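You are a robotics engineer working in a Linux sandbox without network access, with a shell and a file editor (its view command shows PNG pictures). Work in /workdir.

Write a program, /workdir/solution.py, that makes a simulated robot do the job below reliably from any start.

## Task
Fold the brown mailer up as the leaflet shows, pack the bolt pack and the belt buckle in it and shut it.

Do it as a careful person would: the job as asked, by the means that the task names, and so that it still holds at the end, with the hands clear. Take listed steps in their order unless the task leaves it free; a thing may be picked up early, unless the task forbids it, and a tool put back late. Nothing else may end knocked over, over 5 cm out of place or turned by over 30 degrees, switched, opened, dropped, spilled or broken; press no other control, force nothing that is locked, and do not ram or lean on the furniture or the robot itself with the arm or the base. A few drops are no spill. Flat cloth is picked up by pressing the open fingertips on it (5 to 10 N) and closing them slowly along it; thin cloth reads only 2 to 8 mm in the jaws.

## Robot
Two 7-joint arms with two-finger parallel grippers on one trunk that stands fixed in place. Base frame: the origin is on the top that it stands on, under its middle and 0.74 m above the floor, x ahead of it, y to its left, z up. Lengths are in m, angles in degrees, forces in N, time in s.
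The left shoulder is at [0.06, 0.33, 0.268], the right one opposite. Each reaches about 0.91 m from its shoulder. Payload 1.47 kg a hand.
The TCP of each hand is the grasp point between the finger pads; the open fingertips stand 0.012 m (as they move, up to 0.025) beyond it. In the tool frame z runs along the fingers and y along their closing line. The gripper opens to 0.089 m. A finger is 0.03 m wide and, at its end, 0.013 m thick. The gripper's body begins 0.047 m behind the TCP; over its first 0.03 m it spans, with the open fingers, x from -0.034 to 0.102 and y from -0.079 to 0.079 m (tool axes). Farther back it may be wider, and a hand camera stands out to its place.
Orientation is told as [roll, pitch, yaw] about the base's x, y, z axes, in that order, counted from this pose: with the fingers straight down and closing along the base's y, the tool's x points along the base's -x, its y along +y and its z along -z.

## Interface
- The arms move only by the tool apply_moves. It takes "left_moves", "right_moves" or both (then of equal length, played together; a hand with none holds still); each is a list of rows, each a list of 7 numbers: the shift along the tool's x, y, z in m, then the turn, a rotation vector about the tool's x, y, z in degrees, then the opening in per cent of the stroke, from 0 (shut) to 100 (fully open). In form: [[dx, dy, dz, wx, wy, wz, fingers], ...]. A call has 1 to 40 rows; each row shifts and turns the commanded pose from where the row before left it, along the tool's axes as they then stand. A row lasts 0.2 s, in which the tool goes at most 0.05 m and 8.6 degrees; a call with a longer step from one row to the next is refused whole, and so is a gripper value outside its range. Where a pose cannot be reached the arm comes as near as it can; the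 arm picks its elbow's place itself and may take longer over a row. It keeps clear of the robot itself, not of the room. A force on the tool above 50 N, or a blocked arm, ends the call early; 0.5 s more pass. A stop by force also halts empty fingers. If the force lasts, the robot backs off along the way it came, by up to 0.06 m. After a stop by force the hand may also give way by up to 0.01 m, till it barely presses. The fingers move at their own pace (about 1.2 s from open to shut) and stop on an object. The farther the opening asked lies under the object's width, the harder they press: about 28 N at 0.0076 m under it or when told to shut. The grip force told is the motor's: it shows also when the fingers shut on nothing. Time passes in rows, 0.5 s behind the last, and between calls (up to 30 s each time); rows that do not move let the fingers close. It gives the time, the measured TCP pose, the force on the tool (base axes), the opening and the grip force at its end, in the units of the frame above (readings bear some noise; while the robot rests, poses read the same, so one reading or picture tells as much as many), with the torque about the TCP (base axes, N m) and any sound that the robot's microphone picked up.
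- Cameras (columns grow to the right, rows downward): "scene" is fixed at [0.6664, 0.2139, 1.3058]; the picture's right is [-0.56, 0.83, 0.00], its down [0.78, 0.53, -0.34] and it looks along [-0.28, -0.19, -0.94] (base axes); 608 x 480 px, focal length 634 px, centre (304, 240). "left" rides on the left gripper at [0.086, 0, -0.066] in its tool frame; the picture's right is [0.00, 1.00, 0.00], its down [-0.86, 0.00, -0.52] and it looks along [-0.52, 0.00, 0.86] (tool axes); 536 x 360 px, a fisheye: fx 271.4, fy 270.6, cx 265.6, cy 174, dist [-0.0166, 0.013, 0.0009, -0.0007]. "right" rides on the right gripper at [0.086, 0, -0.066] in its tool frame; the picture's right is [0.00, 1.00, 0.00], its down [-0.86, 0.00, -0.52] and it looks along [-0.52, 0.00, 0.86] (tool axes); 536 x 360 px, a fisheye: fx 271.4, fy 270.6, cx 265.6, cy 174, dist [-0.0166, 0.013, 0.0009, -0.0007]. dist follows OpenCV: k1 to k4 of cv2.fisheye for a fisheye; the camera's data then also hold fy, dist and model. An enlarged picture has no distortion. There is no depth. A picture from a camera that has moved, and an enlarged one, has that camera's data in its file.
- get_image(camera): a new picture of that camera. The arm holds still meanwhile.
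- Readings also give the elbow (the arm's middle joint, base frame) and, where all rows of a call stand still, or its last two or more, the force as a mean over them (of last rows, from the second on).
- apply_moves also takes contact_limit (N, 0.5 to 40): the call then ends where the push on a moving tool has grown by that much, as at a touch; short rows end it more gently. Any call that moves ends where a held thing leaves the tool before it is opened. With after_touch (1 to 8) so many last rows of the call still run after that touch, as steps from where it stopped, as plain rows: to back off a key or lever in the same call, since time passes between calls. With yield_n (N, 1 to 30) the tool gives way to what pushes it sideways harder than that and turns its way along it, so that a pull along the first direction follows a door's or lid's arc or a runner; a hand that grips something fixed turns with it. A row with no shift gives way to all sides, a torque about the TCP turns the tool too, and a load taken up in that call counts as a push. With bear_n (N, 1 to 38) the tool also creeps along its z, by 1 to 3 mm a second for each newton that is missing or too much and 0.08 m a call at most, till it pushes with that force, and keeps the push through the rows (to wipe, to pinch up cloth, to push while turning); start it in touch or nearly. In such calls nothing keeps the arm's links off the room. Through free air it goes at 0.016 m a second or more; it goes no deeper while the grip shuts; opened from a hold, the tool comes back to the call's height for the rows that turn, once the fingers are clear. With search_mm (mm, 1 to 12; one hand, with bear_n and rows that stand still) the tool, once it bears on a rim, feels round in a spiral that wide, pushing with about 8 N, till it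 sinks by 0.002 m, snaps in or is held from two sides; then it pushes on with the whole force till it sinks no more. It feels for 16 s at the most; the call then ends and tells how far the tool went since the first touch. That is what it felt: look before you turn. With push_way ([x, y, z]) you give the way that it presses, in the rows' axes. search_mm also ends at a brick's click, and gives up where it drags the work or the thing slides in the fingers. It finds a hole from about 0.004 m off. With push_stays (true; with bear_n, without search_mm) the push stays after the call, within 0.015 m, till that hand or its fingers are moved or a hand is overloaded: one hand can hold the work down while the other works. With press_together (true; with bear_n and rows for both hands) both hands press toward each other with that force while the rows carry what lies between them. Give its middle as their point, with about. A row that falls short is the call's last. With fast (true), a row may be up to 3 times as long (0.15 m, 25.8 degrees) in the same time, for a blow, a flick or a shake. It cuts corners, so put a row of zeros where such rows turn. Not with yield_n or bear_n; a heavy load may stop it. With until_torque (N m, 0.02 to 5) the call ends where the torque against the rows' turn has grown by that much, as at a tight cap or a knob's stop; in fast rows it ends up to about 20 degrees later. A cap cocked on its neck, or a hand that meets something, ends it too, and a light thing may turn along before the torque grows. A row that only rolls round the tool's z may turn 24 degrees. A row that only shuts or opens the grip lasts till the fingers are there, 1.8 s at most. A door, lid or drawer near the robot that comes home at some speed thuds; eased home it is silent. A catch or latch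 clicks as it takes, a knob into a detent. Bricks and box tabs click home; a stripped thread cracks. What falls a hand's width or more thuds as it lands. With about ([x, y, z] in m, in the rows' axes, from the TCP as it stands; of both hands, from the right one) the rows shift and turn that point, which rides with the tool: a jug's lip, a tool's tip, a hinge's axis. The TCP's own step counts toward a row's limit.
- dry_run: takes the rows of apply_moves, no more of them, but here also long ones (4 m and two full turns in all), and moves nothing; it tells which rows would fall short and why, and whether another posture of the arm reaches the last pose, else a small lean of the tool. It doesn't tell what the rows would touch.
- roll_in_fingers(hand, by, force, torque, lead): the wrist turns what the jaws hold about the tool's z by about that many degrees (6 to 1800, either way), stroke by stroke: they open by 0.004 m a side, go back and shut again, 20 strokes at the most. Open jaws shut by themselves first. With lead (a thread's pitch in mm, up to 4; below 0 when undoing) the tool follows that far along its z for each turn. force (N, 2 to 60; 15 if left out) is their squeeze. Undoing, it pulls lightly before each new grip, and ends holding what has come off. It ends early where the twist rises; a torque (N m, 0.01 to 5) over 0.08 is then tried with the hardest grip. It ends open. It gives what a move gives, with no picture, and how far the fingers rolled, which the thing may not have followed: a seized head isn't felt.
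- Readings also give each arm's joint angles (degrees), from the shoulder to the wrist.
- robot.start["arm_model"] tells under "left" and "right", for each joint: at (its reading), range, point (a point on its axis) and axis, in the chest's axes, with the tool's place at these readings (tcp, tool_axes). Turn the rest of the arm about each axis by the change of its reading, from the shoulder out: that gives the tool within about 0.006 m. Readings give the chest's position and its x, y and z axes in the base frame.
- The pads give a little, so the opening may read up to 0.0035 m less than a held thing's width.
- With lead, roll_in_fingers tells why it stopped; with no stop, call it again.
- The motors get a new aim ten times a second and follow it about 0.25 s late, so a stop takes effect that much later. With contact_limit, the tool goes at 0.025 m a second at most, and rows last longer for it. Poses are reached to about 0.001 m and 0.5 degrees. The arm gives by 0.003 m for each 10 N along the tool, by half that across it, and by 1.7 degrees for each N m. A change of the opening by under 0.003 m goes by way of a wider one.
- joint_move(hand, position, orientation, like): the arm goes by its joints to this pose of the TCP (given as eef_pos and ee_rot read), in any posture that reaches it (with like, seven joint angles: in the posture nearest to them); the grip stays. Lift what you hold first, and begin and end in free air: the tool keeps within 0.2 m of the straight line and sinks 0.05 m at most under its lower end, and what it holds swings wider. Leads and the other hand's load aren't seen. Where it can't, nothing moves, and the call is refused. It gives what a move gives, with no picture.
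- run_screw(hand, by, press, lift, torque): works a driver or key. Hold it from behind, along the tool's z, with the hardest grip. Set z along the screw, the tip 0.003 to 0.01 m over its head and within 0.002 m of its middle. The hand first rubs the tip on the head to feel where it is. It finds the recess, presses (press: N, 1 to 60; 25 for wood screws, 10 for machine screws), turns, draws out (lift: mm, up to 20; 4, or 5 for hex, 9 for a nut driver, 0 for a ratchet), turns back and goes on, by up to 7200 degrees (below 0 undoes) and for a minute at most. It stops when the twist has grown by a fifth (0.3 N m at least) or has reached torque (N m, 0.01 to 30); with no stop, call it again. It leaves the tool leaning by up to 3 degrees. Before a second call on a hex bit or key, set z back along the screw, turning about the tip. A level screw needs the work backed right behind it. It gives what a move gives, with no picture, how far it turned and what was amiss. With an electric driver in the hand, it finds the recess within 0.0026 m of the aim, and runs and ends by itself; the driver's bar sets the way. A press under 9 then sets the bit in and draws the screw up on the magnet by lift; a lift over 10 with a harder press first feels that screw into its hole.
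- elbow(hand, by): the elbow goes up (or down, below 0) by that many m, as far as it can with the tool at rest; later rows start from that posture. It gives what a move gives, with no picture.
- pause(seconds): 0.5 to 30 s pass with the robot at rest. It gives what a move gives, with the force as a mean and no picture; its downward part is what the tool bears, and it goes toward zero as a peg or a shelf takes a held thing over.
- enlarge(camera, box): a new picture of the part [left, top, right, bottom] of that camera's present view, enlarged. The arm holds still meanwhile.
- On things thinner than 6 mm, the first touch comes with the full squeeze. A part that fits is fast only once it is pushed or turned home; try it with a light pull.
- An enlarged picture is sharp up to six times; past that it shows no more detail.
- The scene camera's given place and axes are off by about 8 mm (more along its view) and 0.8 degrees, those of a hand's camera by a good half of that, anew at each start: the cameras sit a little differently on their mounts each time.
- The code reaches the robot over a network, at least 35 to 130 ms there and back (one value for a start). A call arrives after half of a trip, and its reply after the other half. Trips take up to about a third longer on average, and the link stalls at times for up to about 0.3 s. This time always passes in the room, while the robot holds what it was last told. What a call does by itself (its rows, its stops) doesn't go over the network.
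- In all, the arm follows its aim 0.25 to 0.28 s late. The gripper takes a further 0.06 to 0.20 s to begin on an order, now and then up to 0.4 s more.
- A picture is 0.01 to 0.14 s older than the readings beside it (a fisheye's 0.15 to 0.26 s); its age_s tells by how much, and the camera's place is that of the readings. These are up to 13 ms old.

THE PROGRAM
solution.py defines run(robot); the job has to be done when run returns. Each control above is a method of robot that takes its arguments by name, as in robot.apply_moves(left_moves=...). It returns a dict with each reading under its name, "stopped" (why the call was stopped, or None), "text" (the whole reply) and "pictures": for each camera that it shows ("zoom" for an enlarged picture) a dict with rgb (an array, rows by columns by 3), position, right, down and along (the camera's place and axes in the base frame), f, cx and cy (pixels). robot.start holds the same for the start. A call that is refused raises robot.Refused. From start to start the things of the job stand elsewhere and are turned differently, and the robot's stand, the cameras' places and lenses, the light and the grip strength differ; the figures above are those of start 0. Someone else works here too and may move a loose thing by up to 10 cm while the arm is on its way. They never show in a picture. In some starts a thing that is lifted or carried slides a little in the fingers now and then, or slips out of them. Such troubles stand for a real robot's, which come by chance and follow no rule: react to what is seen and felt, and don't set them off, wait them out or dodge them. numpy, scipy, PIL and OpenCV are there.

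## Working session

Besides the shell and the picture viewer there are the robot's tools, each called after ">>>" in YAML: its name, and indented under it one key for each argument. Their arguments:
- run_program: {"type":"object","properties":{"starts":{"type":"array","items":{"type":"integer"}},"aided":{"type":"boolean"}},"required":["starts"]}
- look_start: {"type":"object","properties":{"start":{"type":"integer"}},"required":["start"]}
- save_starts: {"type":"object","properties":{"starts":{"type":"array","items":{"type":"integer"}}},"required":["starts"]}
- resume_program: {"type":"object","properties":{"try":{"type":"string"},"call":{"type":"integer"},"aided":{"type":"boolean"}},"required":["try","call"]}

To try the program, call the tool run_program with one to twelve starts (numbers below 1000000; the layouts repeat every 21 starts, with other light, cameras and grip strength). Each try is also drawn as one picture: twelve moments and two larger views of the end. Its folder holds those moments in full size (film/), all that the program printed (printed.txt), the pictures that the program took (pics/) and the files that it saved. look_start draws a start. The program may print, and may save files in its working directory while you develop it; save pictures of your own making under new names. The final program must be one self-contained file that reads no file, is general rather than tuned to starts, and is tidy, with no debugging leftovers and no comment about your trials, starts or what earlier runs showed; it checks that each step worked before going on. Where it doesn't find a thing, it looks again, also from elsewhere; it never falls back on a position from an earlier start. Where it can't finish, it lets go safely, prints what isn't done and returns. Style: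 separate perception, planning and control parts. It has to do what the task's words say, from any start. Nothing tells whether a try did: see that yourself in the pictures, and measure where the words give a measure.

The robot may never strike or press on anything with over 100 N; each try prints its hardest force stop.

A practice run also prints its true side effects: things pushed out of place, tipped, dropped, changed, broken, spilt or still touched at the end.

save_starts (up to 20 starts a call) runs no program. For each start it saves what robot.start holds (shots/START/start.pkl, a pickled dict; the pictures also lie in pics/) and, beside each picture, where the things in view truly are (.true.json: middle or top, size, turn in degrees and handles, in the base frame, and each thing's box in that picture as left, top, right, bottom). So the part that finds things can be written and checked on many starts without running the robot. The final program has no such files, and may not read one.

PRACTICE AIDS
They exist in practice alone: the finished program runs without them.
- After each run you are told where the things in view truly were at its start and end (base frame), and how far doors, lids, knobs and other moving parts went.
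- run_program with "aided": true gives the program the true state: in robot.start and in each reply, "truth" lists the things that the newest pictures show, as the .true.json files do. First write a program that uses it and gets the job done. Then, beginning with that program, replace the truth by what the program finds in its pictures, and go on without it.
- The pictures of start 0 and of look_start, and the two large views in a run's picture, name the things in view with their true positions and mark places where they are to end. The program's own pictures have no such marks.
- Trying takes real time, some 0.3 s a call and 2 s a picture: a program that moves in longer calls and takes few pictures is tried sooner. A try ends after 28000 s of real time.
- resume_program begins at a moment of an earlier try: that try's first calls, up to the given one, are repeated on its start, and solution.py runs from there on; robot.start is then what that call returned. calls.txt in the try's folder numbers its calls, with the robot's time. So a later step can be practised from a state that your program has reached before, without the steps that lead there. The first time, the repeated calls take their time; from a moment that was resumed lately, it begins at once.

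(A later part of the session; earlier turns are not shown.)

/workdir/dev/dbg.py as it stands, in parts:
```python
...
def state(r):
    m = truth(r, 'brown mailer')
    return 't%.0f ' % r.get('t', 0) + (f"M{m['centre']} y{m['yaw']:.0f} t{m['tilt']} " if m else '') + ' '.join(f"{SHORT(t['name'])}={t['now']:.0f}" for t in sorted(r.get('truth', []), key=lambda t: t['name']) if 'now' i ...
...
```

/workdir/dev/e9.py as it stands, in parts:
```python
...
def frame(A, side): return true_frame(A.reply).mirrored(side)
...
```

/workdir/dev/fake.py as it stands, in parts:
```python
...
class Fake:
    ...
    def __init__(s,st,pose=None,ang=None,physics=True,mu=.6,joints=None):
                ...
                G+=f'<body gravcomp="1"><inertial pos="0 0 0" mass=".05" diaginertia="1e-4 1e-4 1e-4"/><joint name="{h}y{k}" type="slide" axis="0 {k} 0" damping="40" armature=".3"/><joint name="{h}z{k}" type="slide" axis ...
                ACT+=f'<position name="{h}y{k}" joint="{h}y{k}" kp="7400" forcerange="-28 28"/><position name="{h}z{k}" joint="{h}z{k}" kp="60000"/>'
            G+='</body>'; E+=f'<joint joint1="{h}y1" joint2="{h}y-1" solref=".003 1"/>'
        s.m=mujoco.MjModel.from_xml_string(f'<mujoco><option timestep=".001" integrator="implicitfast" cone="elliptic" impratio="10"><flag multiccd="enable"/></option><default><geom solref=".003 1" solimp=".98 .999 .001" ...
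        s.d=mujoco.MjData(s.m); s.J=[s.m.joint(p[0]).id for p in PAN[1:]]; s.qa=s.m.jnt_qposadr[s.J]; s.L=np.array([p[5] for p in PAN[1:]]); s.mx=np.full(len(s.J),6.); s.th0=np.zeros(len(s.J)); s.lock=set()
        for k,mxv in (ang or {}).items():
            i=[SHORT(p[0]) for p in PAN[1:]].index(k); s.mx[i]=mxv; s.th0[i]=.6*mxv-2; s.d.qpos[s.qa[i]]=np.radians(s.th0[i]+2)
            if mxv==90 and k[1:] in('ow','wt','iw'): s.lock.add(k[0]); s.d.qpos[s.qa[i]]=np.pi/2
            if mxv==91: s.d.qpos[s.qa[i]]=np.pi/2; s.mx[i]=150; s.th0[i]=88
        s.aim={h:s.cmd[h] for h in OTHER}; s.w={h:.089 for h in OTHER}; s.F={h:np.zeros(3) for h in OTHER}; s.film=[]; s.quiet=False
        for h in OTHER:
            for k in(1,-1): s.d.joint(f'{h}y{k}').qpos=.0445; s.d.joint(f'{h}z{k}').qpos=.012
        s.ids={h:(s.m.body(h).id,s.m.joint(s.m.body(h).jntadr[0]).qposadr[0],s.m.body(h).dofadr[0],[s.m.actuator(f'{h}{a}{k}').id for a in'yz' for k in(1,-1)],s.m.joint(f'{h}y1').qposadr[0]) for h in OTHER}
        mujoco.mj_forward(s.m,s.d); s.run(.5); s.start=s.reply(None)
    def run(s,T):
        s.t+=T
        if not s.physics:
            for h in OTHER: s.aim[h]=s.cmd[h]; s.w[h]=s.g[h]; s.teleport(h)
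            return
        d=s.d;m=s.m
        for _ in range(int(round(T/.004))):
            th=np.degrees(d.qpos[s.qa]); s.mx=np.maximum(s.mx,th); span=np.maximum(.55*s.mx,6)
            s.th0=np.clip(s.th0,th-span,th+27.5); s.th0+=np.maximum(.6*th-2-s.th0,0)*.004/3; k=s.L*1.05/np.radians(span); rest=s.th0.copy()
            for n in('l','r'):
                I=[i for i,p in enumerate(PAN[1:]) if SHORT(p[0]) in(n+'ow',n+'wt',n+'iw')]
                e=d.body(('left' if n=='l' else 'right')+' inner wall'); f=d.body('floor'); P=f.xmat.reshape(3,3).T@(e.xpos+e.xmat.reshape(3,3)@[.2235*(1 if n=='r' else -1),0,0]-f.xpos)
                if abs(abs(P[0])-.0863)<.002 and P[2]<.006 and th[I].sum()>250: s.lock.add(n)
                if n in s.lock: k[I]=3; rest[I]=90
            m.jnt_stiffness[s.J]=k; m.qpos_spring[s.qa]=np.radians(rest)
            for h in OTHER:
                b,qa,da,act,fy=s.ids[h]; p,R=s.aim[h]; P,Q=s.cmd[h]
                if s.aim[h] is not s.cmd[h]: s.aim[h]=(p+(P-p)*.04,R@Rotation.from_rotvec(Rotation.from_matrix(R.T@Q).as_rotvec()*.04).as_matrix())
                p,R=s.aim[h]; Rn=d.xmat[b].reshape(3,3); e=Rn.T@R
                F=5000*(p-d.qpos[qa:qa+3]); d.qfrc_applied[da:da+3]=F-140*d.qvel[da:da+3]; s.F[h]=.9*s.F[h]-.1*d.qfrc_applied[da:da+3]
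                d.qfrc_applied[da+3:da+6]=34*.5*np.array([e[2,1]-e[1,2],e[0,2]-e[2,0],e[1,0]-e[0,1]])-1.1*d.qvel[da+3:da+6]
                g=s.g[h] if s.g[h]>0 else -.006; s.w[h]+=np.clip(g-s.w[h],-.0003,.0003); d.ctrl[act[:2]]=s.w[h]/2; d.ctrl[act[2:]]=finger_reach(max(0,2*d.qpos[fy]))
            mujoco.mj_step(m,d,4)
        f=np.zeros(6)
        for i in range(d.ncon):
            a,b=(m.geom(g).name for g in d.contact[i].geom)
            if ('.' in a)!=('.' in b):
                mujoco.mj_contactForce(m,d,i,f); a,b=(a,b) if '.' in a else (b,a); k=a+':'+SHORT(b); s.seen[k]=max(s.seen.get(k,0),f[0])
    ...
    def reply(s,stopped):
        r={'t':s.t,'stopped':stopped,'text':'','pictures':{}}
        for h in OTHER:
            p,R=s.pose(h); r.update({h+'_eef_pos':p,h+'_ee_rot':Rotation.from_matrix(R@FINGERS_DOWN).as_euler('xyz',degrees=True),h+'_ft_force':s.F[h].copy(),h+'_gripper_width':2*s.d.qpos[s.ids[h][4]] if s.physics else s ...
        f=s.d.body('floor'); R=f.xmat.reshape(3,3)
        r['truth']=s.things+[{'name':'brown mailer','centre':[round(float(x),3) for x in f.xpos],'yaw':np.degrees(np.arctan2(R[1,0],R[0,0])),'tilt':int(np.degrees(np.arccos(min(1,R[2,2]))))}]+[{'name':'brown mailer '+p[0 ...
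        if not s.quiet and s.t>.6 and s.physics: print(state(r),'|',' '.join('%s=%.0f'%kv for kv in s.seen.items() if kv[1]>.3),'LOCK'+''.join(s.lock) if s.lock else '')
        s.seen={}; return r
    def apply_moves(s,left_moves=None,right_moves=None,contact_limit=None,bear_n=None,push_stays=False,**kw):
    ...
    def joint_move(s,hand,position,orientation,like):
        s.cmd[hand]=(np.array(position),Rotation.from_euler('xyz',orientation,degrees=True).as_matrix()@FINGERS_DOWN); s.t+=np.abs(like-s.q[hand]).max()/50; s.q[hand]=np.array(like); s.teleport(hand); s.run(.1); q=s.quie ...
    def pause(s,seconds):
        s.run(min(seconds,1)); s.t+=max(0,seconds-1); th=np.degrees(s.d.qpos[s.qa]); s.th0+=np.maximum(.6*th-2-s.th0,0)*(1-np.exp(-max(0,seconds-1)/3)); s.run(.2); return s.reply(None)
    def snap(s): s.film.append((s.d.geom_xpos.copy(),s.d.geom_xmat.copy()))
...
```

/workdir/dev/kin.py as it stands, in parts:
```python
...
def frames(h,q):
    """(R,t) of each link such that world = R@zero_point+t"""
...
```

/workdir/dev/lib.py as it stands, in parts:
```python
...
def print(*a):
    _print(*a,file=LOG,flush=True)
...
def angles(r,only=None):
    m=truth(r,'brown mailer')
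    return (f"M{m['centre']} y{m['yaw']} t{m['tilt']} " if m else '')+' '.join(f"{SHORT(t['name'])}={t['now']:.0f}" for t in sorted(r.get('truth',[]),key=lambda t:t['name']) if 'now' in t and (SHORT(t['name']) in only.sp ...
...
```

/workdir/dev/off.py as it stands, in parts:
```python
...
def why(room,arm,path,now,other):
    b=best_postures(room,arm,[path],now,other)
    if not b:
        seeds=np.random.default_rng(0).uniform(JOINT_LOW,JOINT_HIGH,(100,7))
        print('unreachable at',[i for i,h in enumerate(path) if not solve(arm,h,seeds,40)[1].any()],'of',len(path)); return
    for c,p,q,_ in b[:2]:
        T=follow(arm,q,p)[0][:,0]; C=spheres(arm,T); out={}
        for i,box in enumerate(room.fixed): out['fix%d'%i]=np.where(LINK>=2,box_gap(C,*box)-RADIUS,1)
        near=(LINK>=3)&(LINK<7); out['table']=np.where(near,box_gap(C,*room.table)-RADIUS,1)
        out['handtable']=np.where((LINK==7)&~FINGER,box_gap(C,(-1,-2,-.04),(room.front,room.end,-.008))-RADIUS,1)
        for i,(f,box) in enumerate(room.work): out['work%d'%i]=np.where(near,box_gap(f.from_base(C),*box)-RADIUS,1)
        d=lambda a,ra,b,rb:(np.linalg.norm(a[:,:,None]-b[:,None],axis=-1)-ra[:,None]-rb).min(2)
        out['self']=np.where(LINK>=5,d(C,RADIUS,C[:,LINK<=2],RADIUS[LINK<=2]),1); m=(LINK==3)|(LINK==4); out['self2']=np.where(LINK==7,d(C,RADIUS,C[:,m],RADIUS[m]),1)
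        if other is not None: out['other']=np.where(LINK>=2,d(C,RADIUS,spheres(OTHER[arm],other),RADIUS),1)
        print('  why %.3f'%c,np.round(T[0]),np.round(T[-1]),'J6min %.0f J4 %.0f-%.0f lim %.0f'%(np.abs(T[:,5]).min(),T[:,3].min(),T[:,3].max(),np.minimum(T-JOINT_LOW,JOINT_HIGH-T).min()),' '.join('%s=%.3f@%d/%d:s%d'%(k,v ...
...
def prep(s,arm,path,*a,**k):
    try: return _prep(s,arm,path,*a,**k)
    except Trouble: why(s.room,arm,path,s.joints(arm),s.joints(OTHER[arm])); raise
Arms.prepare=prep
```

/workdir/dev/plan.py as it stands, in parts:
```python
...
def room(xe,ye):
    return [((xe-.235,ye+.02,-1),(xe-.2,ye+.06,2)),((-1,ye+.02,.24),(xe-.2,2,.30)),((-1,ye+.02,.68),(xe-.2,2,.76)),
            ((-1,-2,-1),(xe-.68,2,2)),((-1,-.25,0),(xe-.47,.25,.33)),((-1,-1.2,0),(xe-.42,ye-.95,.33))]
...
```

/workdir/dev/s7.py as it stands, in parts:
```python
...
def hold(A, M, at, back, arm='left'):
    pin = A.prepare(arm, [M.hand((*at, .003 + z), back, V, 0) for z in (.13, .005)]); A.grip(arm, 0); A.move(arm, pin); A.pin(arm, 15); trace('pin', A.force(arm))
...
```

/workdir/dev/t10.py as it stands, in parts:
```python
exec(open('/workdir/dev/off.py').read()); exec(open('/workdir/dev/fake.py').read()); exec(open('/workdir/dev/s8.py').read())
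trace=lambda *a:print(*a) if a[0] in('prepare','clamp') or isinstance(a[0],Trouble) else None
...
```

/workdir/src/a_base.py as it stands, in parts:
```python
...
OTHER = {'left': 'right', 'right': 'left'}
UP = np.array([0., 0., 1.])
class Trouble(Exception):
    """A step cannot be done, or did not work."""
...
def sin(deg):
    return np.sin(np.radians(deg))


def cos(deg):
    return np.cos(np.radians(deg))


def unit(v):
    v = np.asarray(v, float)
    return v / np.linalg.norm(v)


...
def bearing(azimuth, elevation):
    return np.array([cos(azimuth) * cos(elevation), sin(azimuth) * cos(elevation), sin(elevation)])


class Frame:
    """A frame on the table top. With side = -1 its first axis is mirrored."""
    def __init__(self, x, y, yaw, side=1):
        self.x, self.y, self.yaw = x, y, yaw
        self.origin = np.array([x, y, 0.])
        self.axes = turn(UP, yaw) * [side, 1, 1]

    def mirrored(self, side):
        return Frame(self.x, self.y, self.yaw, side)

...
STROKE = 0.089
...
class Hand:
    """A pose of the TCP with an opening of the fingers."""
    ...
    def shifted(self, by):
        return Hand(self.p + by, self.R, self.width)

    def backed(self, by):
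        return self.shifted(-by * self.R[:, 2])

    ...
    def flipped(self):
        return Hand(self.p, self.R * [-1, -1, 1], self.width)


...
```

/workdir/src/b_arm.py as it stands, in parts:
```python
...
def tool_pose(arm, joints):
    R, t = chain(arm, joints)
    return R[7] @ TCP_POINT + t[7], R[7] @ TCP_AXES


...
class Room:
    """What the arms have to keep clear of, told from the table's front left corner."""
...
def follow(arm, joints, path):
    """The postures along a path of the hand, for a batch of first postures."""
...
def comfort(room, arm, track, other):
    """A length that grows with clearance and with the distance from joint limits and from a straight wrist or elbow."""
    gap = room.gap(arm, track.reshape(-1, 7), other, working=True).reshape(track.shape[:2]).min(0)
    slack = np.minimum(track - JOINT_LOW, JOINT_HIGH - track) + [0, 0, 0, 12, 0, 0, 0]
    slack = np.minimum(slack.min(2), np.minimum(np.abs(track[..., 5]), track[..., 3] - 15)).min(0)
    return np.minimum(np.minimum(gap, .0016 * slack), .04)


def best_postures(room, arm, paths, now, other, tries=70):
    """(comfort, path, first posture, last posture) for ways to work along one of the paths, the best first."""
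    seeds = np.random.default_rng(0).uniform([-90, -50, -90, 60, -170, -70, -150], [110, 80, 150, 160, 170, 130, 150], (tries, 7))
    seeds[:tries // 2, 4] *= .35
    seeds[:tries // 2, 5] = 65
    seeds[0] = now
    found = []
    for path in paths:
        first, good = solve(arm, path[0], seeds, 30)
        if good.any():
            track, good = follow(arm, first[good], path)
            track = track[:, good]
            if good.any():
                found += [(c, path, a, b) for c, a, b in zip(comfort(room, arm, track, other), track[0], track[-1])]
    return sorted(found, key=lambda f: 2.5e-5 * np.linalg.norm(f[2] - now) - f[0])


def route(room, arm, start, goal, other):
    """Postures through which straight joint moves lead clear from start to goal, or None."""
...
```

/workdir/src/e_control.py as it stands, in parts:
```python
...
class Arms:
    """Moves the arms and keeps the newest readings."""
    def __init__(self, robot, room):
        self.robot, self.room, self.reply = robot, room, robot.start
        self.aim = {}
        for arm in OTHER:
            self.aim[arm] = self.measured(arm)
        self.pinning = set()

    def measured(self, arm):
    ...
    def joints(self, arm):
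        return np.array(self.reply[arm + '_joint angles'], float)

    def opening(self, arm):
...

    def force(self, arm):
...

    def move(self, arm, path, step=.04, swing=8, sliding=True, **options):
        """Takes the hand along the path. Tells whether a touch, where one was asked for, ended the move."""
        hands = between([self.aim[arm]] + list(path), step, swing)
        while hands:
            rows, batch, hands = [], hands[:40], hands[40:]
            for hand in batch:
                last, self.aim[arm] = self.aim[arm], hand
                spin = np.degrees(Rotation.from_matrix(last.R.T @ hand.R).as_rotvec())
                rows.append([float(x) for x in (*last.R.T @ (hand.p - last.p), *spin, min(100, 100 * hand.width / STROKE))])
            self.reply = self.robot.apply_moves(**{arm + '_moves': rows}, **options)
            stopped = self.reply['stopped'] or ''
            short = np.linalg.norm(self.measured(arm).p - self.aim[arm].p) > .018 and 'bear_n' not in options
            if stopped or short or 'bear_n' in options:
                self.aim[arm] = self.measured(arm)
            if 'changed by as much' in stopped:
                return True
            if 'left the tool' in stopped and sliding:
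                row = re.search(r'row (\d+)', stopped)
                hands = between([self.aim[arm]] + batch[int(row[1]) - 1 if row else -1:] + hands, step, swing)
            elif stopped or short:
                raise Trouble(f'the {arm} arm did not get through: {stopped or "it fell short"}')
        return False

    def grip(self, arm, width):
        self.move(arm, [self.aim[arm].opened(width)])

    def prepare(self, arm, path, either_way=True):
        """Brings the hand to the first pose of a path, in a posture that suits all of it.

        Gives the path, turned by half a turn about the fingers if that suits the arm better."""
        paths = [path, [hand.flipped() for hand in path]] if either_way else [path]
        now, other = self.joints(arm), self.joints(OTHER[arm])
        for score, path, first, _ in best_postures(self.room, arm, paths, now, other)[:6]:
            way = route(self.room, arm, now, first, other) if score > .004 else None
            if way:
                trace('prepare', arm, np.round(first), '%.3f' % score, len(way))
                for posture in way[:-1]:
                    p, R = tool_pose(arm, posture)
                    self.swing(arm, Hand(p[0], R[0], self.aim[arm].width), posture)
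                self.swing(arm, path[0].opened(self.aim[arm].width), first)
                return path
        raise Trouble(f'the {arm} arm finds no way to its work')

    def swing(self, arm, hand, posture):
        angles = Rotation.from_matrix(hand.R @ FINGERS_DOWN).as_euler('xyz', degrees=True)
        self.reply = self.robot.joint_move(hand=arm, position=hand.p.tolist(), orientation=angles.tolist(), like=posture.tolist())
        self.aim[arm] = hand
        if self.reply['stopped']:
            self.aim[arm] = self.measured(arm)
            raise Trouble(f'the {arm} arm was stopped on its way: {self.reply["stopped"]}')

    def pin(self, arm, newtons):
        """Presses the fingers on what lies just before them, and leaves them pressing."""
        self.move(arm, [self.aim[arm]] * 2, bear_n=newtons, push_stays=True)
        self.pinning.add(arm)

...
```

View /workdir/runs/036_start14/film.png

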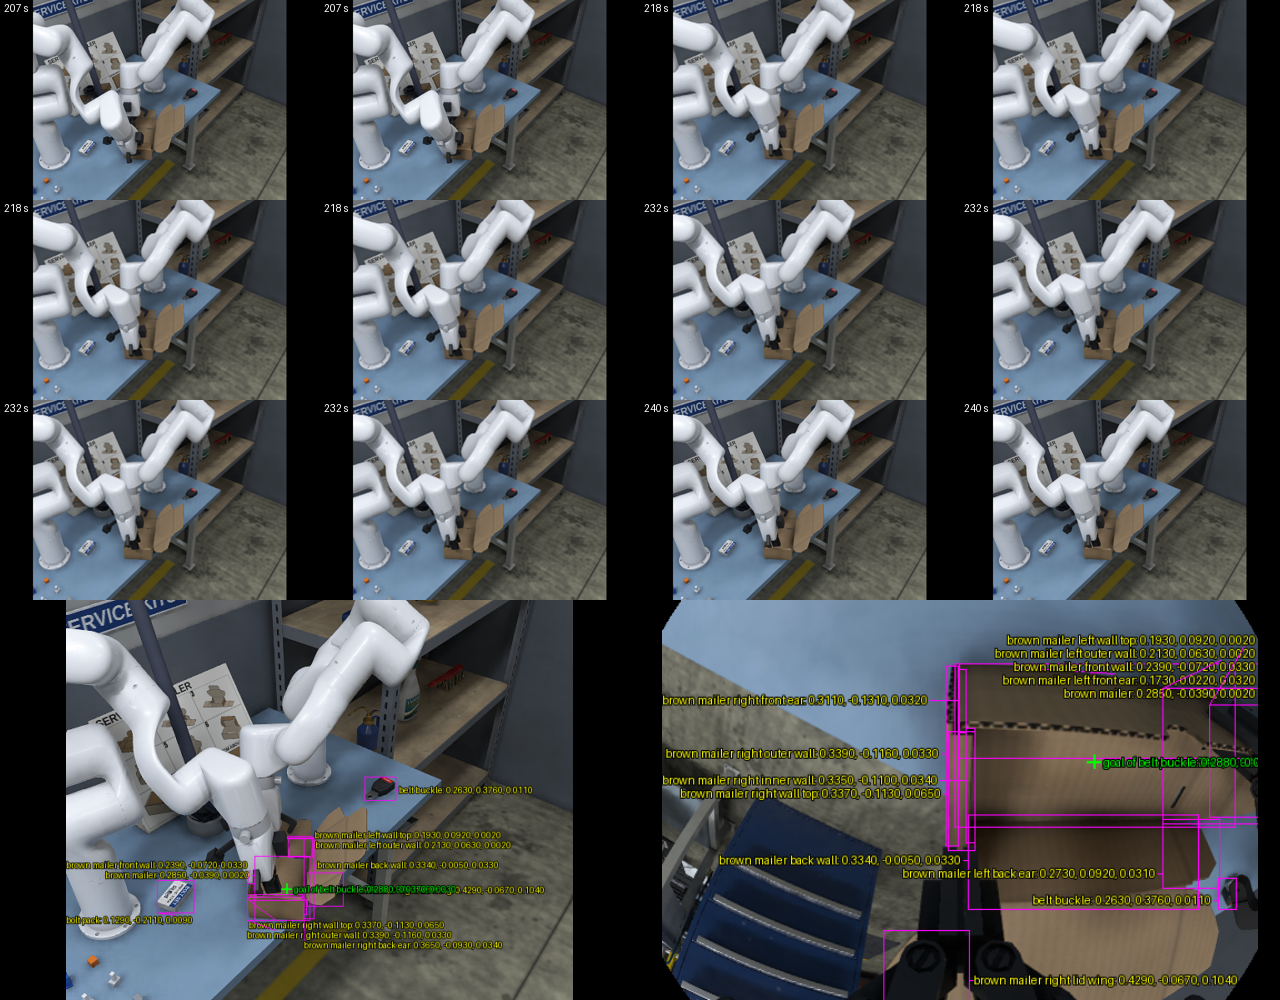

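```bash
cd /workdir
cp src/d_strokes.py dev/old_strokes.py
cat > src/d_strokes.py <<'EOF'


# ====================================================================== planning: the strokes
# A stroke is a dict of paths of the hand, in the order of their use. It is laid out in the mailer's frame for the
# side at +u; a mirrored frame gives the other side.

def slant(deg):
    """The direction in the v-z plane that rises by `deg` from +v."""
    return np.array([0, cos(deg), sin(deg)])


def on_front_wall(u, angle, reach):
    return np.array([u, -HALF_DEPTH, CARD / 2]) + reach * slant(180 - angle)


def on_lid(u, wall, lid, reach):
    """A point of the lid; `wall` and `lid` are the rise of the back wall and of the lid."""
    return np.array([u, HALF_DEPTH, CARD / 2]) + WALL * slant(wall) + reach * slant(lid)


def slide(start, goal, by, bulge=(0, 0)):
    """The frames of a mailer that slides from start to goal and turns by `by` on the way."""
    return [Frame(start.x + (goal.x - start.x) * f + bulge[0] * sin(180 * f),
                  start.y + (goal.y - start.y) * f + bulge[1] * sin(180 * f), start.yaw + by * f)
            for f in np.linspace(0, 1, 15)[1:]]


def drag_stroke(box, by):
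    down = box.hand((0, -.02, .008), UP, V, STROKE)
    return dict(approach=[down.backed(.11), down], drag=[down.shifted(by)])


def front_wall_stroke(box, u, skew):
    """Pinches the front wall where it overhangs the table, and folds it well past upright."""
    def pinch(angle, width=0.):
        along = slant(180 - angle)
        return box.hand(on_front_wall(u, angle, .036), along * cos(skew) + U * sin(skew), along * sin(skew) - U * cos(skew), width)
    start = pinch(0, .03)
    return dict(approach=[start.backed(.06).shifted(.1 * UP), start.backed(.06), start],
                fold=[pinch(a) for a in range(0, 131, 10)],
                ease=[pinch(a) for a in range(120, 79, -10)],
                leave=[pinch(80, .03), pinch(80, .03).backed(.09)])


def holder(box, angle, u, reach, width=0.):
    """The hand that holds the mailer by its front wall and leans away from the side that is worked on."""
    return box.hand(on_front_wall(u, angle, reach), slant(180 - angle) * cos(22) - U * sin(22), -U, width)


def back_wall_stroke(box):
    """Pinches the lid's wing and, by way of the lid, folds the back wall as far as it goes."""
    def pinch(wall, lid, width=0.):
        return box.hand(on_lid(.108, wall, lid, .072), U, slant(lid), width)
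    start = pinch(0, 0, .03)
    return dict(approach=[start.backed(.05).shifted(.12 * UP), start.backed(.05), start],
                lift=[pinch(a, a) for a in range(0, 71, 10)],
                fold=[pinch(a, 75) for a in (80, 90, 100, 110, 120, 130, 140, 148, 154)],
                ease=[pinch(*a) for a in ((140, 73), (125, 68), (105, 62), (88, 55))],
                leave=[pinch(88, 55, .04), pinch(88, 55, .04).backed(.06)])


def ear_stroke(box, out):
    """Sweeps the front (out = -1) or back (out = 1) ear round with the shut fingers, far past square."""
    def paddle(angle):
        rise, roll, swing = 36, 0, 0
        if out > 0:
            rise, roll = np.interp(angle, (50, 110), (29, 36)), np.interp(angle, (40, 80), (30, 0))
            swing = np.interp(angle, (0, 50, 100), (0, -15, 0))
        along, outward = bearing(-out * angle, 0), bearing(out * (90 - angle), 0)
        aim = bearing(swing, rise), slant(90 - roll)
        R = Frame(0, 0, 0).hand((0, 0, 0), *aim).R
        clear = CARD / 2 + .015 * abs(outward @ R[:, 0]) + .008 * abs(outward @ R[:, 1])
        return box.hand(np.array([.09, out * HALF_DEPTH, .022]) + .038 * along + clear * outward, *aim)
    start = paddle(0).shifted(box.axes @ (0, out * .022, 0))
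    return dict(approach=[start.shifted(box.axes @ (.07, 0, .05 * (out < 0))), start.shifted(box.axes @ (.05, 0, 0)), start],
                fold=[paddle(a) for a in (0, 20, 40, 60, 80, 100, 120, 135, 160 if out > 0 else 153)],
                leave=[paddle(120), paddle(90), paddle(90).shifted(box.axes @ (.075, 0, .01))])


def nudge_stroke(box):
    """Pushes the lid's wing from behind, which sets the back wall upright again."""
    points = ((.175, .02, .05), (.175, .15, .05), (.112, .15, .055), (.112, .125, .08), (.112, .098, .097),
              (.112, .125, .075), (.19, .125, .075))
    return dict(nudge=[box.hand(p, bearing(0, 22), UP) for p in points])


def astride(box, u, z, pitch=90, width=.034):
    """The hand astride the side wall, told by the tip of its inner finger."""
    middle = np.array([u, 0, z]) - width / 2 * bearing(0, pitch + 90)
    return box.hand(middle, bearing(0, pitch) - np.interp(pitch, (45, 65), (0, .2)) * V, -V, width)


def wall_grip(box, z, width):
    return astride(box, .09 - width / 2, z, 90, width)


def side_wall_stroke(box):
    """Scoops the side flap up, rolls it over the ears, and squeezes and draws its tabs into the floor's slots."""
    def scoop(angle, pitch, width=0., reach=.112):
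        u, _, z = np.array([.0933, 0, CARD / 2]) + reach * bearing(0, angle) + .01 * bearing(0, angle - 90)
        return astride(box, u, z, pitch, width)

    def path(*points):
        return [astride(box, *p) for p in points]
    return dict(approach=path((.26, .08, 42, 0), (.25, -.025, 42, 0), (.207, -.025, 42, 0)),
                lift=[scoop(a, 42) for a in range(0, 61, 10)] + [scoop(75, 45, .034, .106), scoop(90, 55, .034, .102)],
                bend=path((.085, .098, 62), (.07, .085, 65), (.064, .07, 65)),
                crease=path((.075, .07, 65, .024), (.083, .069, 65, .018), (.083, .06, 65, .018)),
                roll=path((.079, .062, 65, .022), (.074, .059, 65, .026), (.069, .054, 68, .03), (.064, .045, 76),
                          (.063, .032, 85), (.064, .022)),
                squeeze=path((.072, .022, 90, .025), (.078, .024, 90, .019)) + [wall_grip(box, .029, .009), wall_grip(box, .033, .002)],
                draw=[wall_grip(box, .018, .002)],
                release=[wall_grip(box, .022, .002), wall_grip(box, .022, .03), wall_grip(box, .085, .03)],
                press=path((.086, .085, 90, 0), (.086, .07, 90, 0), (.086, .058, 90, 0)),
                leave=path((.086, .1, 90, 0)))


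def turn_stroke(box, frames):
    """Carries the mailer by its finished side wall."""
    def grip(frame, z=.04, width=0.):
        return frame.mirrored(box.side).hand((.09, -.01, z), UP, -V, width)
    return dict(approach=[grip(box, .12, .03), grip(box, width=.03)],
                carry=[grip(box)] + [grip(f, .044) for f in frames] + [grip(frames[-1])],
                leave=[grip(frames[-1], width=.03), grip(frames[-1], .13, .03)])


def tuck_stroke(box, wall, lid):
    """Pinches the tuck flap's end and folds it a little past square; it has to stay springy to hold the lid."""
    def pinch(angle, width=0.):
        return box.hand(on_lid(.05, wall, lid, LID) + .028 * slant(lid + angle), U, slant(lid + angle), width)
    return dict(approach=[pinch(0, .08).backed(.1), pinch(0, .08)],
                fold=[pinch(a) for a in range(0, 111, 10)],
                ease=[pinch(a) for a in (95, 80, 65)],
                leave=[pinch(65, .03), pinch(65, .03).backed(.1)])


def wing_stroke(box, wall, lid):
    """Pinches the wing and bends it up, then squeezes it flat against the lid, so that it stays folded."""
    hinge, inward = on_lid(WING_HINGE, wall, lid, .066), slant(lid + 90)

    def across(angle):
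        return U * cos(angle) + inward * sin(angle)

    def pinch(angle, width=0.):
        return box.hand(hinge + .028 * across(angle), across(angle), slant(lid), width)

    def sweep(angle):
        return box.hand(hinge + .04 * across(angle) + .003 * across(angle - 90) - .03 * inward, U, slant(lid), .052)
    return dict(approach=[pinch(0, .06).backed(.08), pinch(0, .06)],
                fold=[pinch(a) for a in range(0, 91, 10)],
                ease=[pinch(75), pinch(60), pinch(50)],
                change=[pinch(50, .03), pinch(50, .03).backed(.05), sweep(15).backed(.04), sweep(15)],
                sweep=[sweep(a) for a in range(30, 141, 10)],
                squeeze=[wing_squeeze(box, wall, lid, .052), wing_squeeze(box, wall, lid)])


def wing_squeeze(box, wall, lid, width=0.):
    return box.hand(on_lid(.05, wall, lid, .066) + (.003 + .1 * width) * slant(lid + 90), U, slant(lid), width)


def wing_release(box, wall, lid):
    opened = wing_squeeze(box, wall, lid, .04)
    return [wing_squeeze(box, wall, lid), opened, opened.backed(.1)]


def shut_stroke(box):
    """Straddles the ridge of lid and tuck flap, leads the flap in behind the front wall and presses the lid down."""
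    def straddle(lid, tuck, spread=0.):
        on_top = on_lid(0, 88, lid, .055) + CARD / 2 * slant(lid - 90)
        on_flap = on_lid(0, 88, lid, LID) + .035 * slant(lid + tuck) + CARD / 2 * slant(lid + tuck - 90)
        span = unit(on_flap - on_top)
        width = min(STROKE, np.linalg.norm(on_flap - on_top) + spread)
        return box.hand(on_top + width / 2 * span, np.cross(span, U), U, width)

    def press(lid):
        return box.hand(on_lid(0, 88, lid, .06) + .003 * slant(lid - 90) - .04 * V, UP, U, .08)
    start = straddle(120, 55)
    return dict(approach=[start.backed(.08), start],
                lead=[straddle(*a) for a in ((128, 62), (135, 76), (141, 92), (145, 103), (149, 112), (154, 110), (158, 108))],
                press=[straddle(159, 104, .02), press(166), press(173), press(180)],
                leave=[press(180).backed(.08)])
EOF
python - <<'EOF'
import re
p='/workdir/src/a_base.py'; s=open(p).read()
s=s.replace("self.x, self.y, self.yaw = x, y, yaw","self.x, self.y, self.yaw, self.side = x, y, yaw, side")
s+='''

# ====================================================================== the mailer
# Its frame: u along the front wall, v from the front wall to the lid, z up, from the middle of its floor.

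U, V = np.array([1., 0., 0.]), np.array([0., 1., 0.])
CARD, HALF_DEPTH, WALL, LID, WING_HINGE = .003, .0565, .063, .1096, .0827
'''
open(p,'w').write(s)
p='/workdir/src/e_control.py'; s=open(p).read()
a=s.index('    def prepare'); b=s.index('    def swing')
s=s[:a]+'''    def prepare(self, arm, *strokes, either_way=False):
        """Brings the hand to the start of one of the strokes, in a posture that suits all of it, and gives that stroke.

        With either_way, the hand may also be turned by half a turn about the fingers."""
        if either_way:
            strokes += tuple({name: [hand.flipped() for hand in path] for name, path in s.items()} for s in strokes)
        paths = [sum(stroke.values(), []) for stroke in strokes]
        now, other = self.joints(arm), self.joints(OTHER[arm])
        for score, index, first in best_postures(self.room, arm, paths, now, other)[:6]:
            way = route(self.room, arm, now, first, other) if score > .004 else None
            if way:
                trace('prepare', arm, np.round(first), '%.3f' % score, len(way))
                for posture in way[:-1]:
                    p, R = tool_pose(arm, posture)
                    self.swing(arm, Hand(p[0], R[0], self.aim[arm].width), posture)
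                self.swing(arm, paths[index][0].opened(self.aim[arm].width), first)
                self.grip(arm, paths[index][0].width)
                return strokes[index]
        raise Trouble(f'the {arm} arm finds no way to its work')

'''+s[b:]
a=s.index('    def pin(')
s=s[:a]+'''    def wait(self, seconds):
        self.note(self.robot.pause(seconds=seconds))
'''
s=s.replace("self.reply = self.robot.apply_moves(**{arm + '_moves': rows}, **options)","self.note(self.robot.apply_moves(**{arm + '_moves': rows}, **options))")
s=s.replace("self.reply = self.robot.joint_move(hand=arm, position=hand.p.tolist(), orientation=angles.tolist(), like=posture.tolist())","self.note(self.robot.joint_move(hand=arm, position=hand.p.tolist(), orientation=angles.tolist(), like=posture.tolist()))")
s=s.replace("""        self.pinning = set()
""","""        self.clicks = 0

    def note(self, reply):
        self.reply = reply
        self.clicks += sum(line.count('click') for line in reply['text'].splitlines() if 'heard' in line)
""")
s=s.replace(" and 'bear_n' not in options","").replace(" or 'bear_n' in options","")
s=s.replace("def move(self, arm, path, step=.04, swing=8,","def move(self, arm, path, step=.012, swing=5,")
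s=s.replace("""        self.move(arm, [self.aim[arm].opened(width)])""","""        if abs(width - self.aim[arm].width) > .001:
            self.move(arm, [self.aim[arm].opened(width)])""")
open(p,'w').write(s)
p='/workdir/src/b_arm.py'; s=open(p).read()
s=s.replace('"""(comfort, path, first posture, last posture) for ways to work along one of the paths, the best first."""','"""(comfort, index of the path, first posture) for ways to work along one of the paths, the best first."""')
s=s.replace("    for path in paths:\n        first, good","    for index, path in enumerate(paths):\n        first, good")
s=s.replace("found += [(c, path, a, b) for c, a, b in zip(comfort(room, arm, track, other), track[0], track[-1])]","found += [(c, index, q) for c, q in zip(comfort(room, arm, track, other), track[0])]")
open(p,'w').write(s)
p='/workdir/dev/off.py'; s=open(p).read()
s=s.replace("for c,p,q,_ in b[:2]:\n        T=follow(arm,q,p)","for c,p,q in b[:1]:\n        T=follow(arm,q,path)")
s=s.replace("except Trouble: why(s.room,arm,path,","except Trouble: why(s.room,arm,sum(path.values(),[]),")
open(p,'w').write(s)
p='/workdir/dev/fake.py'; s=open(p).read()
s=s.replace("            if mxv==91:","            if mxv<0: s.mx[i]=60; s.th0[i]=mxv; s.d.qpos[s.qa[i]]=np.radians(mxv)\n            if mxv==91:")
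s=s.replace("s.th0+=np.maximum(.6*th-2-s.th0,0)*.004/3","s.th0+=np.maximum(.6*th-2-s.th0,0)*(th>0)*.004/3").replace("s.th0+=np.maximum(.6*th-2-s.th0,0)*(1-np","s.th0+=np.maximum(.6*th-2-s.th0,0)*(th>0)*(1-np")
s=s.replace("r={'t':s.t,'stopped':stopped,'text':'',","r={'t':s.t,'stopped':stopped,'text':'heard: click' if len(s.lock)>getattr(s,'nl',9) or not s.physics else '',").replace("s.seen={}; return r","s.seen={}; s.nl=len(s.lock); return r")
open(p,'w').write(s)
EOF
cat > src/f_job.py <<'EOF'


# ====================================================================== the job

class Job:
    """The steps of the job. The left hand holds the mailer and the right hand folds it."""

    def __init__(self, arms, eyes):
        self.arms, self.eyes, self.room = arms, eyes, arms.room
        self.box = None
        self.hold = None

    def place(self, side):
        """Where the mailer stands while this side is worked on: its flap then overhangs the table's edge."""
        return Frame(self.room.front - .075, -.04, -55 if side > 0 else 125)

    def mind(self, lid_up):
        self.room.work = [(self.box, ((-.145, -.07, -1), (.145, .07, .07)))]
        if lid_up:
            self.room.work += [(self.box, ((-.14, .05, -1), (.14, .12, .16))), (self.box, ((-.09, .1, .1), (.09, .18, .2)))]

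    def park(self, arm):
        y = .36 if arm == 'left' else -.36
        self.arms.prepare(arm, dict(park=[Frame(0, 0, 0).hand((.45, y, .25), UP, U, self.arms.aim[arm].width)]), either_way=True)

    def right(self, stroke, *names, **options):
        for name in names:
            self.arms.move('right', stroke[name], **options)
            trace(name, np.round(self.arms.force('right'), 1), '%.4f' % self.arms.opening('right'), state(self.arms.reply), self.arms.clicks)

    def take_hold(self, side, angle, u, reach, frames=()):
        def hand(frame, angle, width=0.):
            return holder(frame.mirrored(side), angle, u, reach, width)
        start = hand(self.box, angle, .04)
        stroke = self.arms.prepare('left', dict(approach=[start.backed(.07), start],
                                                carry=[hand(f, 90) for f in [self.box, *frames]]))
        self.arms.move('left', stroke['approach'], step=.02)
        self.arms.grip('left', 0)
        self.arms.move('left', stroke['carry'], step=.02)
        self.box = frames[-1] if frames else self.box
        self.hold = lambda angle, width=0.: hand(self.box, angle, width)

    def let_go(self):
        self.arms.move('left', [self.hold(86), self.hold(86, .035), self.hold(86, .035).backed(.1)], step=.02)
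        self.park('left')

    def raise_back_wall(self):
        stroke = self.arms.prepare('right', back_wall_stroke(self.box))
        self.right(stroke, 'approach', 'lift')
        self.arms.move('left', [self.hold(85), self.hold(80)])
        self.right(stroke, 'fold')
        self.arms.wait(10)
        self.right(stroke, 'ease', 'leave')
        self.arms.move('left', [self.hold(85), self.hold(90)])
        self.mind(True)

    def fold_ears(self, side):
        box = self.box.mirrored(side)
        for out in (-1, 1):
            stroke = self.arms.prepare('right', ear_stroke(box, out) | (nudge_stroke(box) if out > 0 and side > 0 else {}))
            self.right(stroke, 'approach', 'fold')
            self.arms.wait(10)
            self.right(stroke, *list(stroke)[2:])

    def roll_wall(self, side):
        stroke = self.arms.prepare('right', side_wall_stroke(self.box.mirrored(side)))
        self.right(stroke, 'approach', 'lift', 'bend')
        self.right(stroke, 'crease', step=.005)
        self.arms.wait(4)
        self.right(stroke, 'roll', step=.006)
        self.right(stroke, 'squeeze', 'draw', step=.002)
        self.right(stroke, 'release')
        self.right(stroke, 'press', step=.004)
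        self.right(stroke, 'leave')

    def turn_round(self, side):
        """Turns the mailer by the side wall that is finished, the lid passing outside, till the other side is at hand."""
        self.let_go()
        goal = self.place(-side)
        stroke = self.arms.prepare('right', turn_stroke(self.box.mirrored(side), slide(self.box, goal, -180 * side)), either_way=True)
        self.right(stroke, 'approach')
        self.right(stroke, 'carry', step=.02, swing=7)
        self.right(stroke, 'leave')
        self.box = goal
        self.mind(True)
        self.park('right')

    def fold_tuck(self, side, lid):
        stroke = self.arms.prepare('right', tuck_stroke(self.box.mirrored(side), 85, lid))
        self.right(stroke, 'approach', 'fold')
        self.arms.wait(3)
        self.right(stroke, 'ease', 'leave')

    def fold_wing(self, side, lid, last):
        box = self.box.mirrored(side)
        lower = [wing_squeeze(box, 87, a) for a in (*range(lid + 10, 141, 10), 148)] if last else []
        back = [wing_squeeze(box, 87, 136)] + wing_release(box, 87, 125) if last else wing_release(box, 85, lid)
        stroke = self.arms.prepare('right', wing_stroke(box, 85, lid) | dict(lower=lower, leave=back))
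        self.right(stroke, 'approach', 'fold', 'ease', 'change', 'sweep', 'squeeze')
        if last:
            self.let_go()
            self.right(stroke, 'lower')
        self.arms.wait(10)
        self.right(stroke, 'leave')

    def shut(self):
        self.room.work = [(self.box, ((-.1, -.08, -1), (.1, .07, .17)))]
        stroke = self.arms.prepare('right', shut_stroke(self.box), either_way=True)
        self.right(stroke, 'approach')
        self.right(stroke, 'lead', 'press', step=.004, swing=3)
        self.right(stroke, 'leave')
EOF
cat > dev/t11.py <<'EOF'
# Fake: tuck, wings, shut
exec(open('/workdir/dev/off.py').read()); exec(open('/workdir/dev/fake.py').read())
trace=lambda *a:print('  >>',*a[:3])
k=sys.argv[1]; J={'left':[-81,-41,60,126,35,80,145],'right':[-40,-20,31,126,11,71,-14]}
ang={'fw':140,'bw':142,'l':-37,**{s+p:90 for s in 'lr' for p in('ow','wt','iw')},**{s+p:91 for s in 'lr' for p in('fe','be')}}
side=-1 if k=='b' else 1
if k=='a': ang.update(tf=108,llw=168)
F=Fake(14,pose=(.285,-.04,-55 if side>0 else 125),ang=ang,mu=.7,joints=J); F.m.body_mass[1]+=.1; A=Arms(F,Room(.36,.54)); job=Job(A,None); job.box=job.place(side); job.mind(True)
try:
    job.take_hold(side,85,-.043,.036)
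    if k=='b': job.fold_tuck(side,48); job.fold_wing(side,48,False)
    else: job.fold_wing(side,48,True); job.shut()
except Trouble as e: print(e)
n=len(F.film); F.draw(list(range(max(0,n-12),n)),scale=1200,az=-85,el=20,centre=(.285,-.04,.1))
EOF
python dev/t11.py b 2>&1 | sed 's/ lbe.*ow=[0-9]* lwt=[0-9]*/&/' | python -c "
import sys,re
for l in sys.stdin: print(re.sub(r' [lr](be|fe|iw|ow|wt)=(89|9[01])','',l.rstrip())[:200])"
```

```text
  >> prepare left [-54.  16. 106. 138. 161. -26.  11.]
t5 M[0.285, -0.04, 0.002] y125 t0 bw=83 fw=83 l=-39 |  LOCKlr
t6 M[0.285, -0.04, 0.002] y125 t0 bw=83 fw=83 l=-39 |  LOCKlr
t7 M[0.285, -0.04, 0.002] y125 t0 bw=83 fw=85 l=-39 | l.pad+1:fw=7 l.pad-1:fw=7 LOCKlr
t8 M[0.285, -0.04, 0.002] y125 t0 bw=83 fw=90 l=-39 | l.pad+1:fw=7 l.pad-1:fw=7 LOCKlr
  >> prepare right [ -59.   62.   43.  122. -164.  -82.   -5.]
t13 M[0.285, -0.04, 0.002] y125 t0 bw=83 fw=90 l=-39 | l.pad+1:fw=7 l.pad-1:fw=7 LOCKlr
t16 M[0.285, -0.04, 0.002] y125 t0 bw=83 fw=90 l=-39 | l.pad+1:fw=7 l.pad-1:fw=7 LOCKlr
  >> approach [-0.  0.  0.] 0.0800
t21 M[0.285, -0.04, 0.002] y125 t0 bw=86 fw=90 llw=-23 l=-35 tf=107 | l.pad+1:fw=16 l.pad-1:fw=17 r.pad-1:tf=17 r.pad+1:tf=17 r.f-1:tf=6 r.f+1:tf=5 r.palm:llw=10 LOCKlr
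  >> fold [-1.5  0.9  8.2] 0.0032
t24 M[0.285, -0.04, 0.002] y125 t0 bw=86 fw=90 llw=-23 l=-36 tf=107 | l.pad+1:fw=8 l.pad-1:fw=8 r.pad+1:tf=9 r.pad-1:tf=12 r.palm:llw=10 LOCKlr
t27 M[0.284, -0.04, 0.003] y125 t0 bw=83 fw=91 l=-33 tf=62 | l.pad+1:fw=16 l.pad-1:fw=15 r.pad+1:tf=33 r.pad-1:tf=21 r.palm:llw=10 r.f-1:tf=5 LOCKlr
  >> ease [ 0.6  0.2 -1.1] 0.0032
t29 M[0.285, -0.04, 0.002] y125 t0 bw=83 fw=90 l=-39 tf=58 | l.pad+1:fw=8 l.pad-1:fw=8 r.pad+1:tf=13 r.pad-1:tf=13 LOCKlr
  >> leave [ 0. -0.  0.] 0.0300
  >> prepare right [ 26.  54. -51. 117.  48. 133. 126.]
t35 M[0.285, -0.04, 0.002] y125 t0 bw=83 fw=90 l=-39 tf=58 | l.pad+1:fw=8 l.pad-1:fw=8 LOCKlr
t37 M[0.285, -0.04, 0.002] y125 t0 bw=83 fw=90 l=-39 tf=58 | l.pad+1:fw=8 l.pad-1:fw=8 LOCKlr
  >> approach [-0.  0. -0.] 0.0600
t42 M[0.285, -0.04, 0.002] y125 t0 bw=86 fw=90 llw=90 l=-38 tf=58 | l.pad+1:fw=16 l.pad-1:fw=17 r.pad-1:llw=17 r.pad+1:llw=17 LOCKlr
  >> fold [ 0.2 -0.7  1.2] 0.0033
t44 M[0.285, -0.04, 0.002] y125 t0 bw=85 fw=90 llw=50 l=-37 tf=58 | l.pad+1:fw=16 l.pad-1:fw=17 r.pad+1:llw=14 r.pad-1:llw=19 LOCKlr
  >> ease [-0.1 -0.3  0.6] 0.0033
t48 M[0.285, -0.04, 0.002] y125 t0 bw=83 fw=90 llw=43 l=-38 tf=58 | l.pad+1:fw=8 l.pad-1:fw=8 r.pad+1:llw=7 r.pad-1:llw=7 LOCKlr
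  >> change [-0.  0. -0.] 0.0520
t51 M[0.284, -0.039, 0.002] y124 t0 bw=84 fw=90 llw=135 l=-38 tf=58 | l.pad+1:fw=18 l.pad-1:fw=18 r.f+1:llw=3 r.pad+1:llw=3 LOCKlr
  >> sweep [ 1.4 -2.7  1.6] 0.0521
t52 M[0.285, -0.04, 0.003] y125 t0 bw=86 fw=91 llw=180 l=-38 tf=58 | l.pad+1:fw=19 l.pad-1:fw=15 r.pad+1:llw=4 r.pad+1:l=1 r.pad-1:l=4 LOCKlr
  >> squeeze [-0.1 -0.1 -1. ] 0.0034
t62 M[0.285, -0.04, 0.003] y125 t0 bw=86 fw=91 llw=180 l=-38 tf=58 | l.pad+1:fw=7 l.pad-1:fw=7 r.pad+1:l=5 r.pad-1:l=7 r.pad+1:llw=5 r.pad-1:llw=2 LOCKlr
t65 M[0.285, -0.04, 0.002] y125 t0 bw=83 fw=90 llw=105 l=-38 tf=58 | l.pad+1:fw=18 l.pad-1:fw=14 r.pad+1:l=5 r.pad-1:l=9 r.pad+1:llw=6 r.pad-1:llw=4 LOCKlr
  >> leave [ 0. -0.  0.] 0.0400
```

```bash
cd /workdir; python - <<'EOF'
p='/workdir/src/d_strokes.py'; s=open(p).read()
s=s.replace("""        return box.hand(on_lid(.05, wall, lid, LID) + .028 * slant(lid + angle), U, slant(lid + angle), width)""","""        along = slant(lid + angle)
        return box.hand(on_lid(.057, wall, lid, LID) + .027 * along, U + .2 * along, along, width)""")
open(p,'w').write(s)
EOF
cat > dev/flt.py <<'EOF'
import sys,re
for l in sys.stdin:
    l=re.sub(r' [lr](be|fe|iw|ow|wt)=(89|9[01])\b','',l.rstrip()); l=re.sub(r' l\.pad[+-]1:fw=\d+','',l).replace('LOCKlr','')
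    if l!=globals().get('last'): print(l[:220])
    last=l
EOF
python dev/t11.py a 2>&1 | python dev/flt.py | tail -28
```

```text
  >> prepare left [ -43.   43.  116.  157.  -75.   51. -108.]
t8 M[0.285, -0.04, 0.002] y-55 t0 bw=83 fw=83 llw=99 l=-38 tf=63 |  LOCKrl
t9 M[0.285, -0.04, 0.002] y-55 t0 bw=83 fw=83 llw=99 l=-38 tf=63 |  LOCKrl
t11 M[0.285, -0.04, 0.002] y-55 t0 bw=83 fw=85 llw=99 l=-38 tf=63 | LOCKrl
t11 M[0.285, -0.04, 0.002] y-55 t0 bw=83 fw=90 llw=99 l=-38 tf=63 | LOCKrl
  why -0.002 [-49.  81.  63.  91.  11.  88. -75.] [ -72.   89.   70.  116.   -5.   80. -143.] J6min 6 J4 91-168 lim 13 table=0.008@49/56:s-7 self=-0.002@13/56:s-8
the right arm finds no way to its work
```

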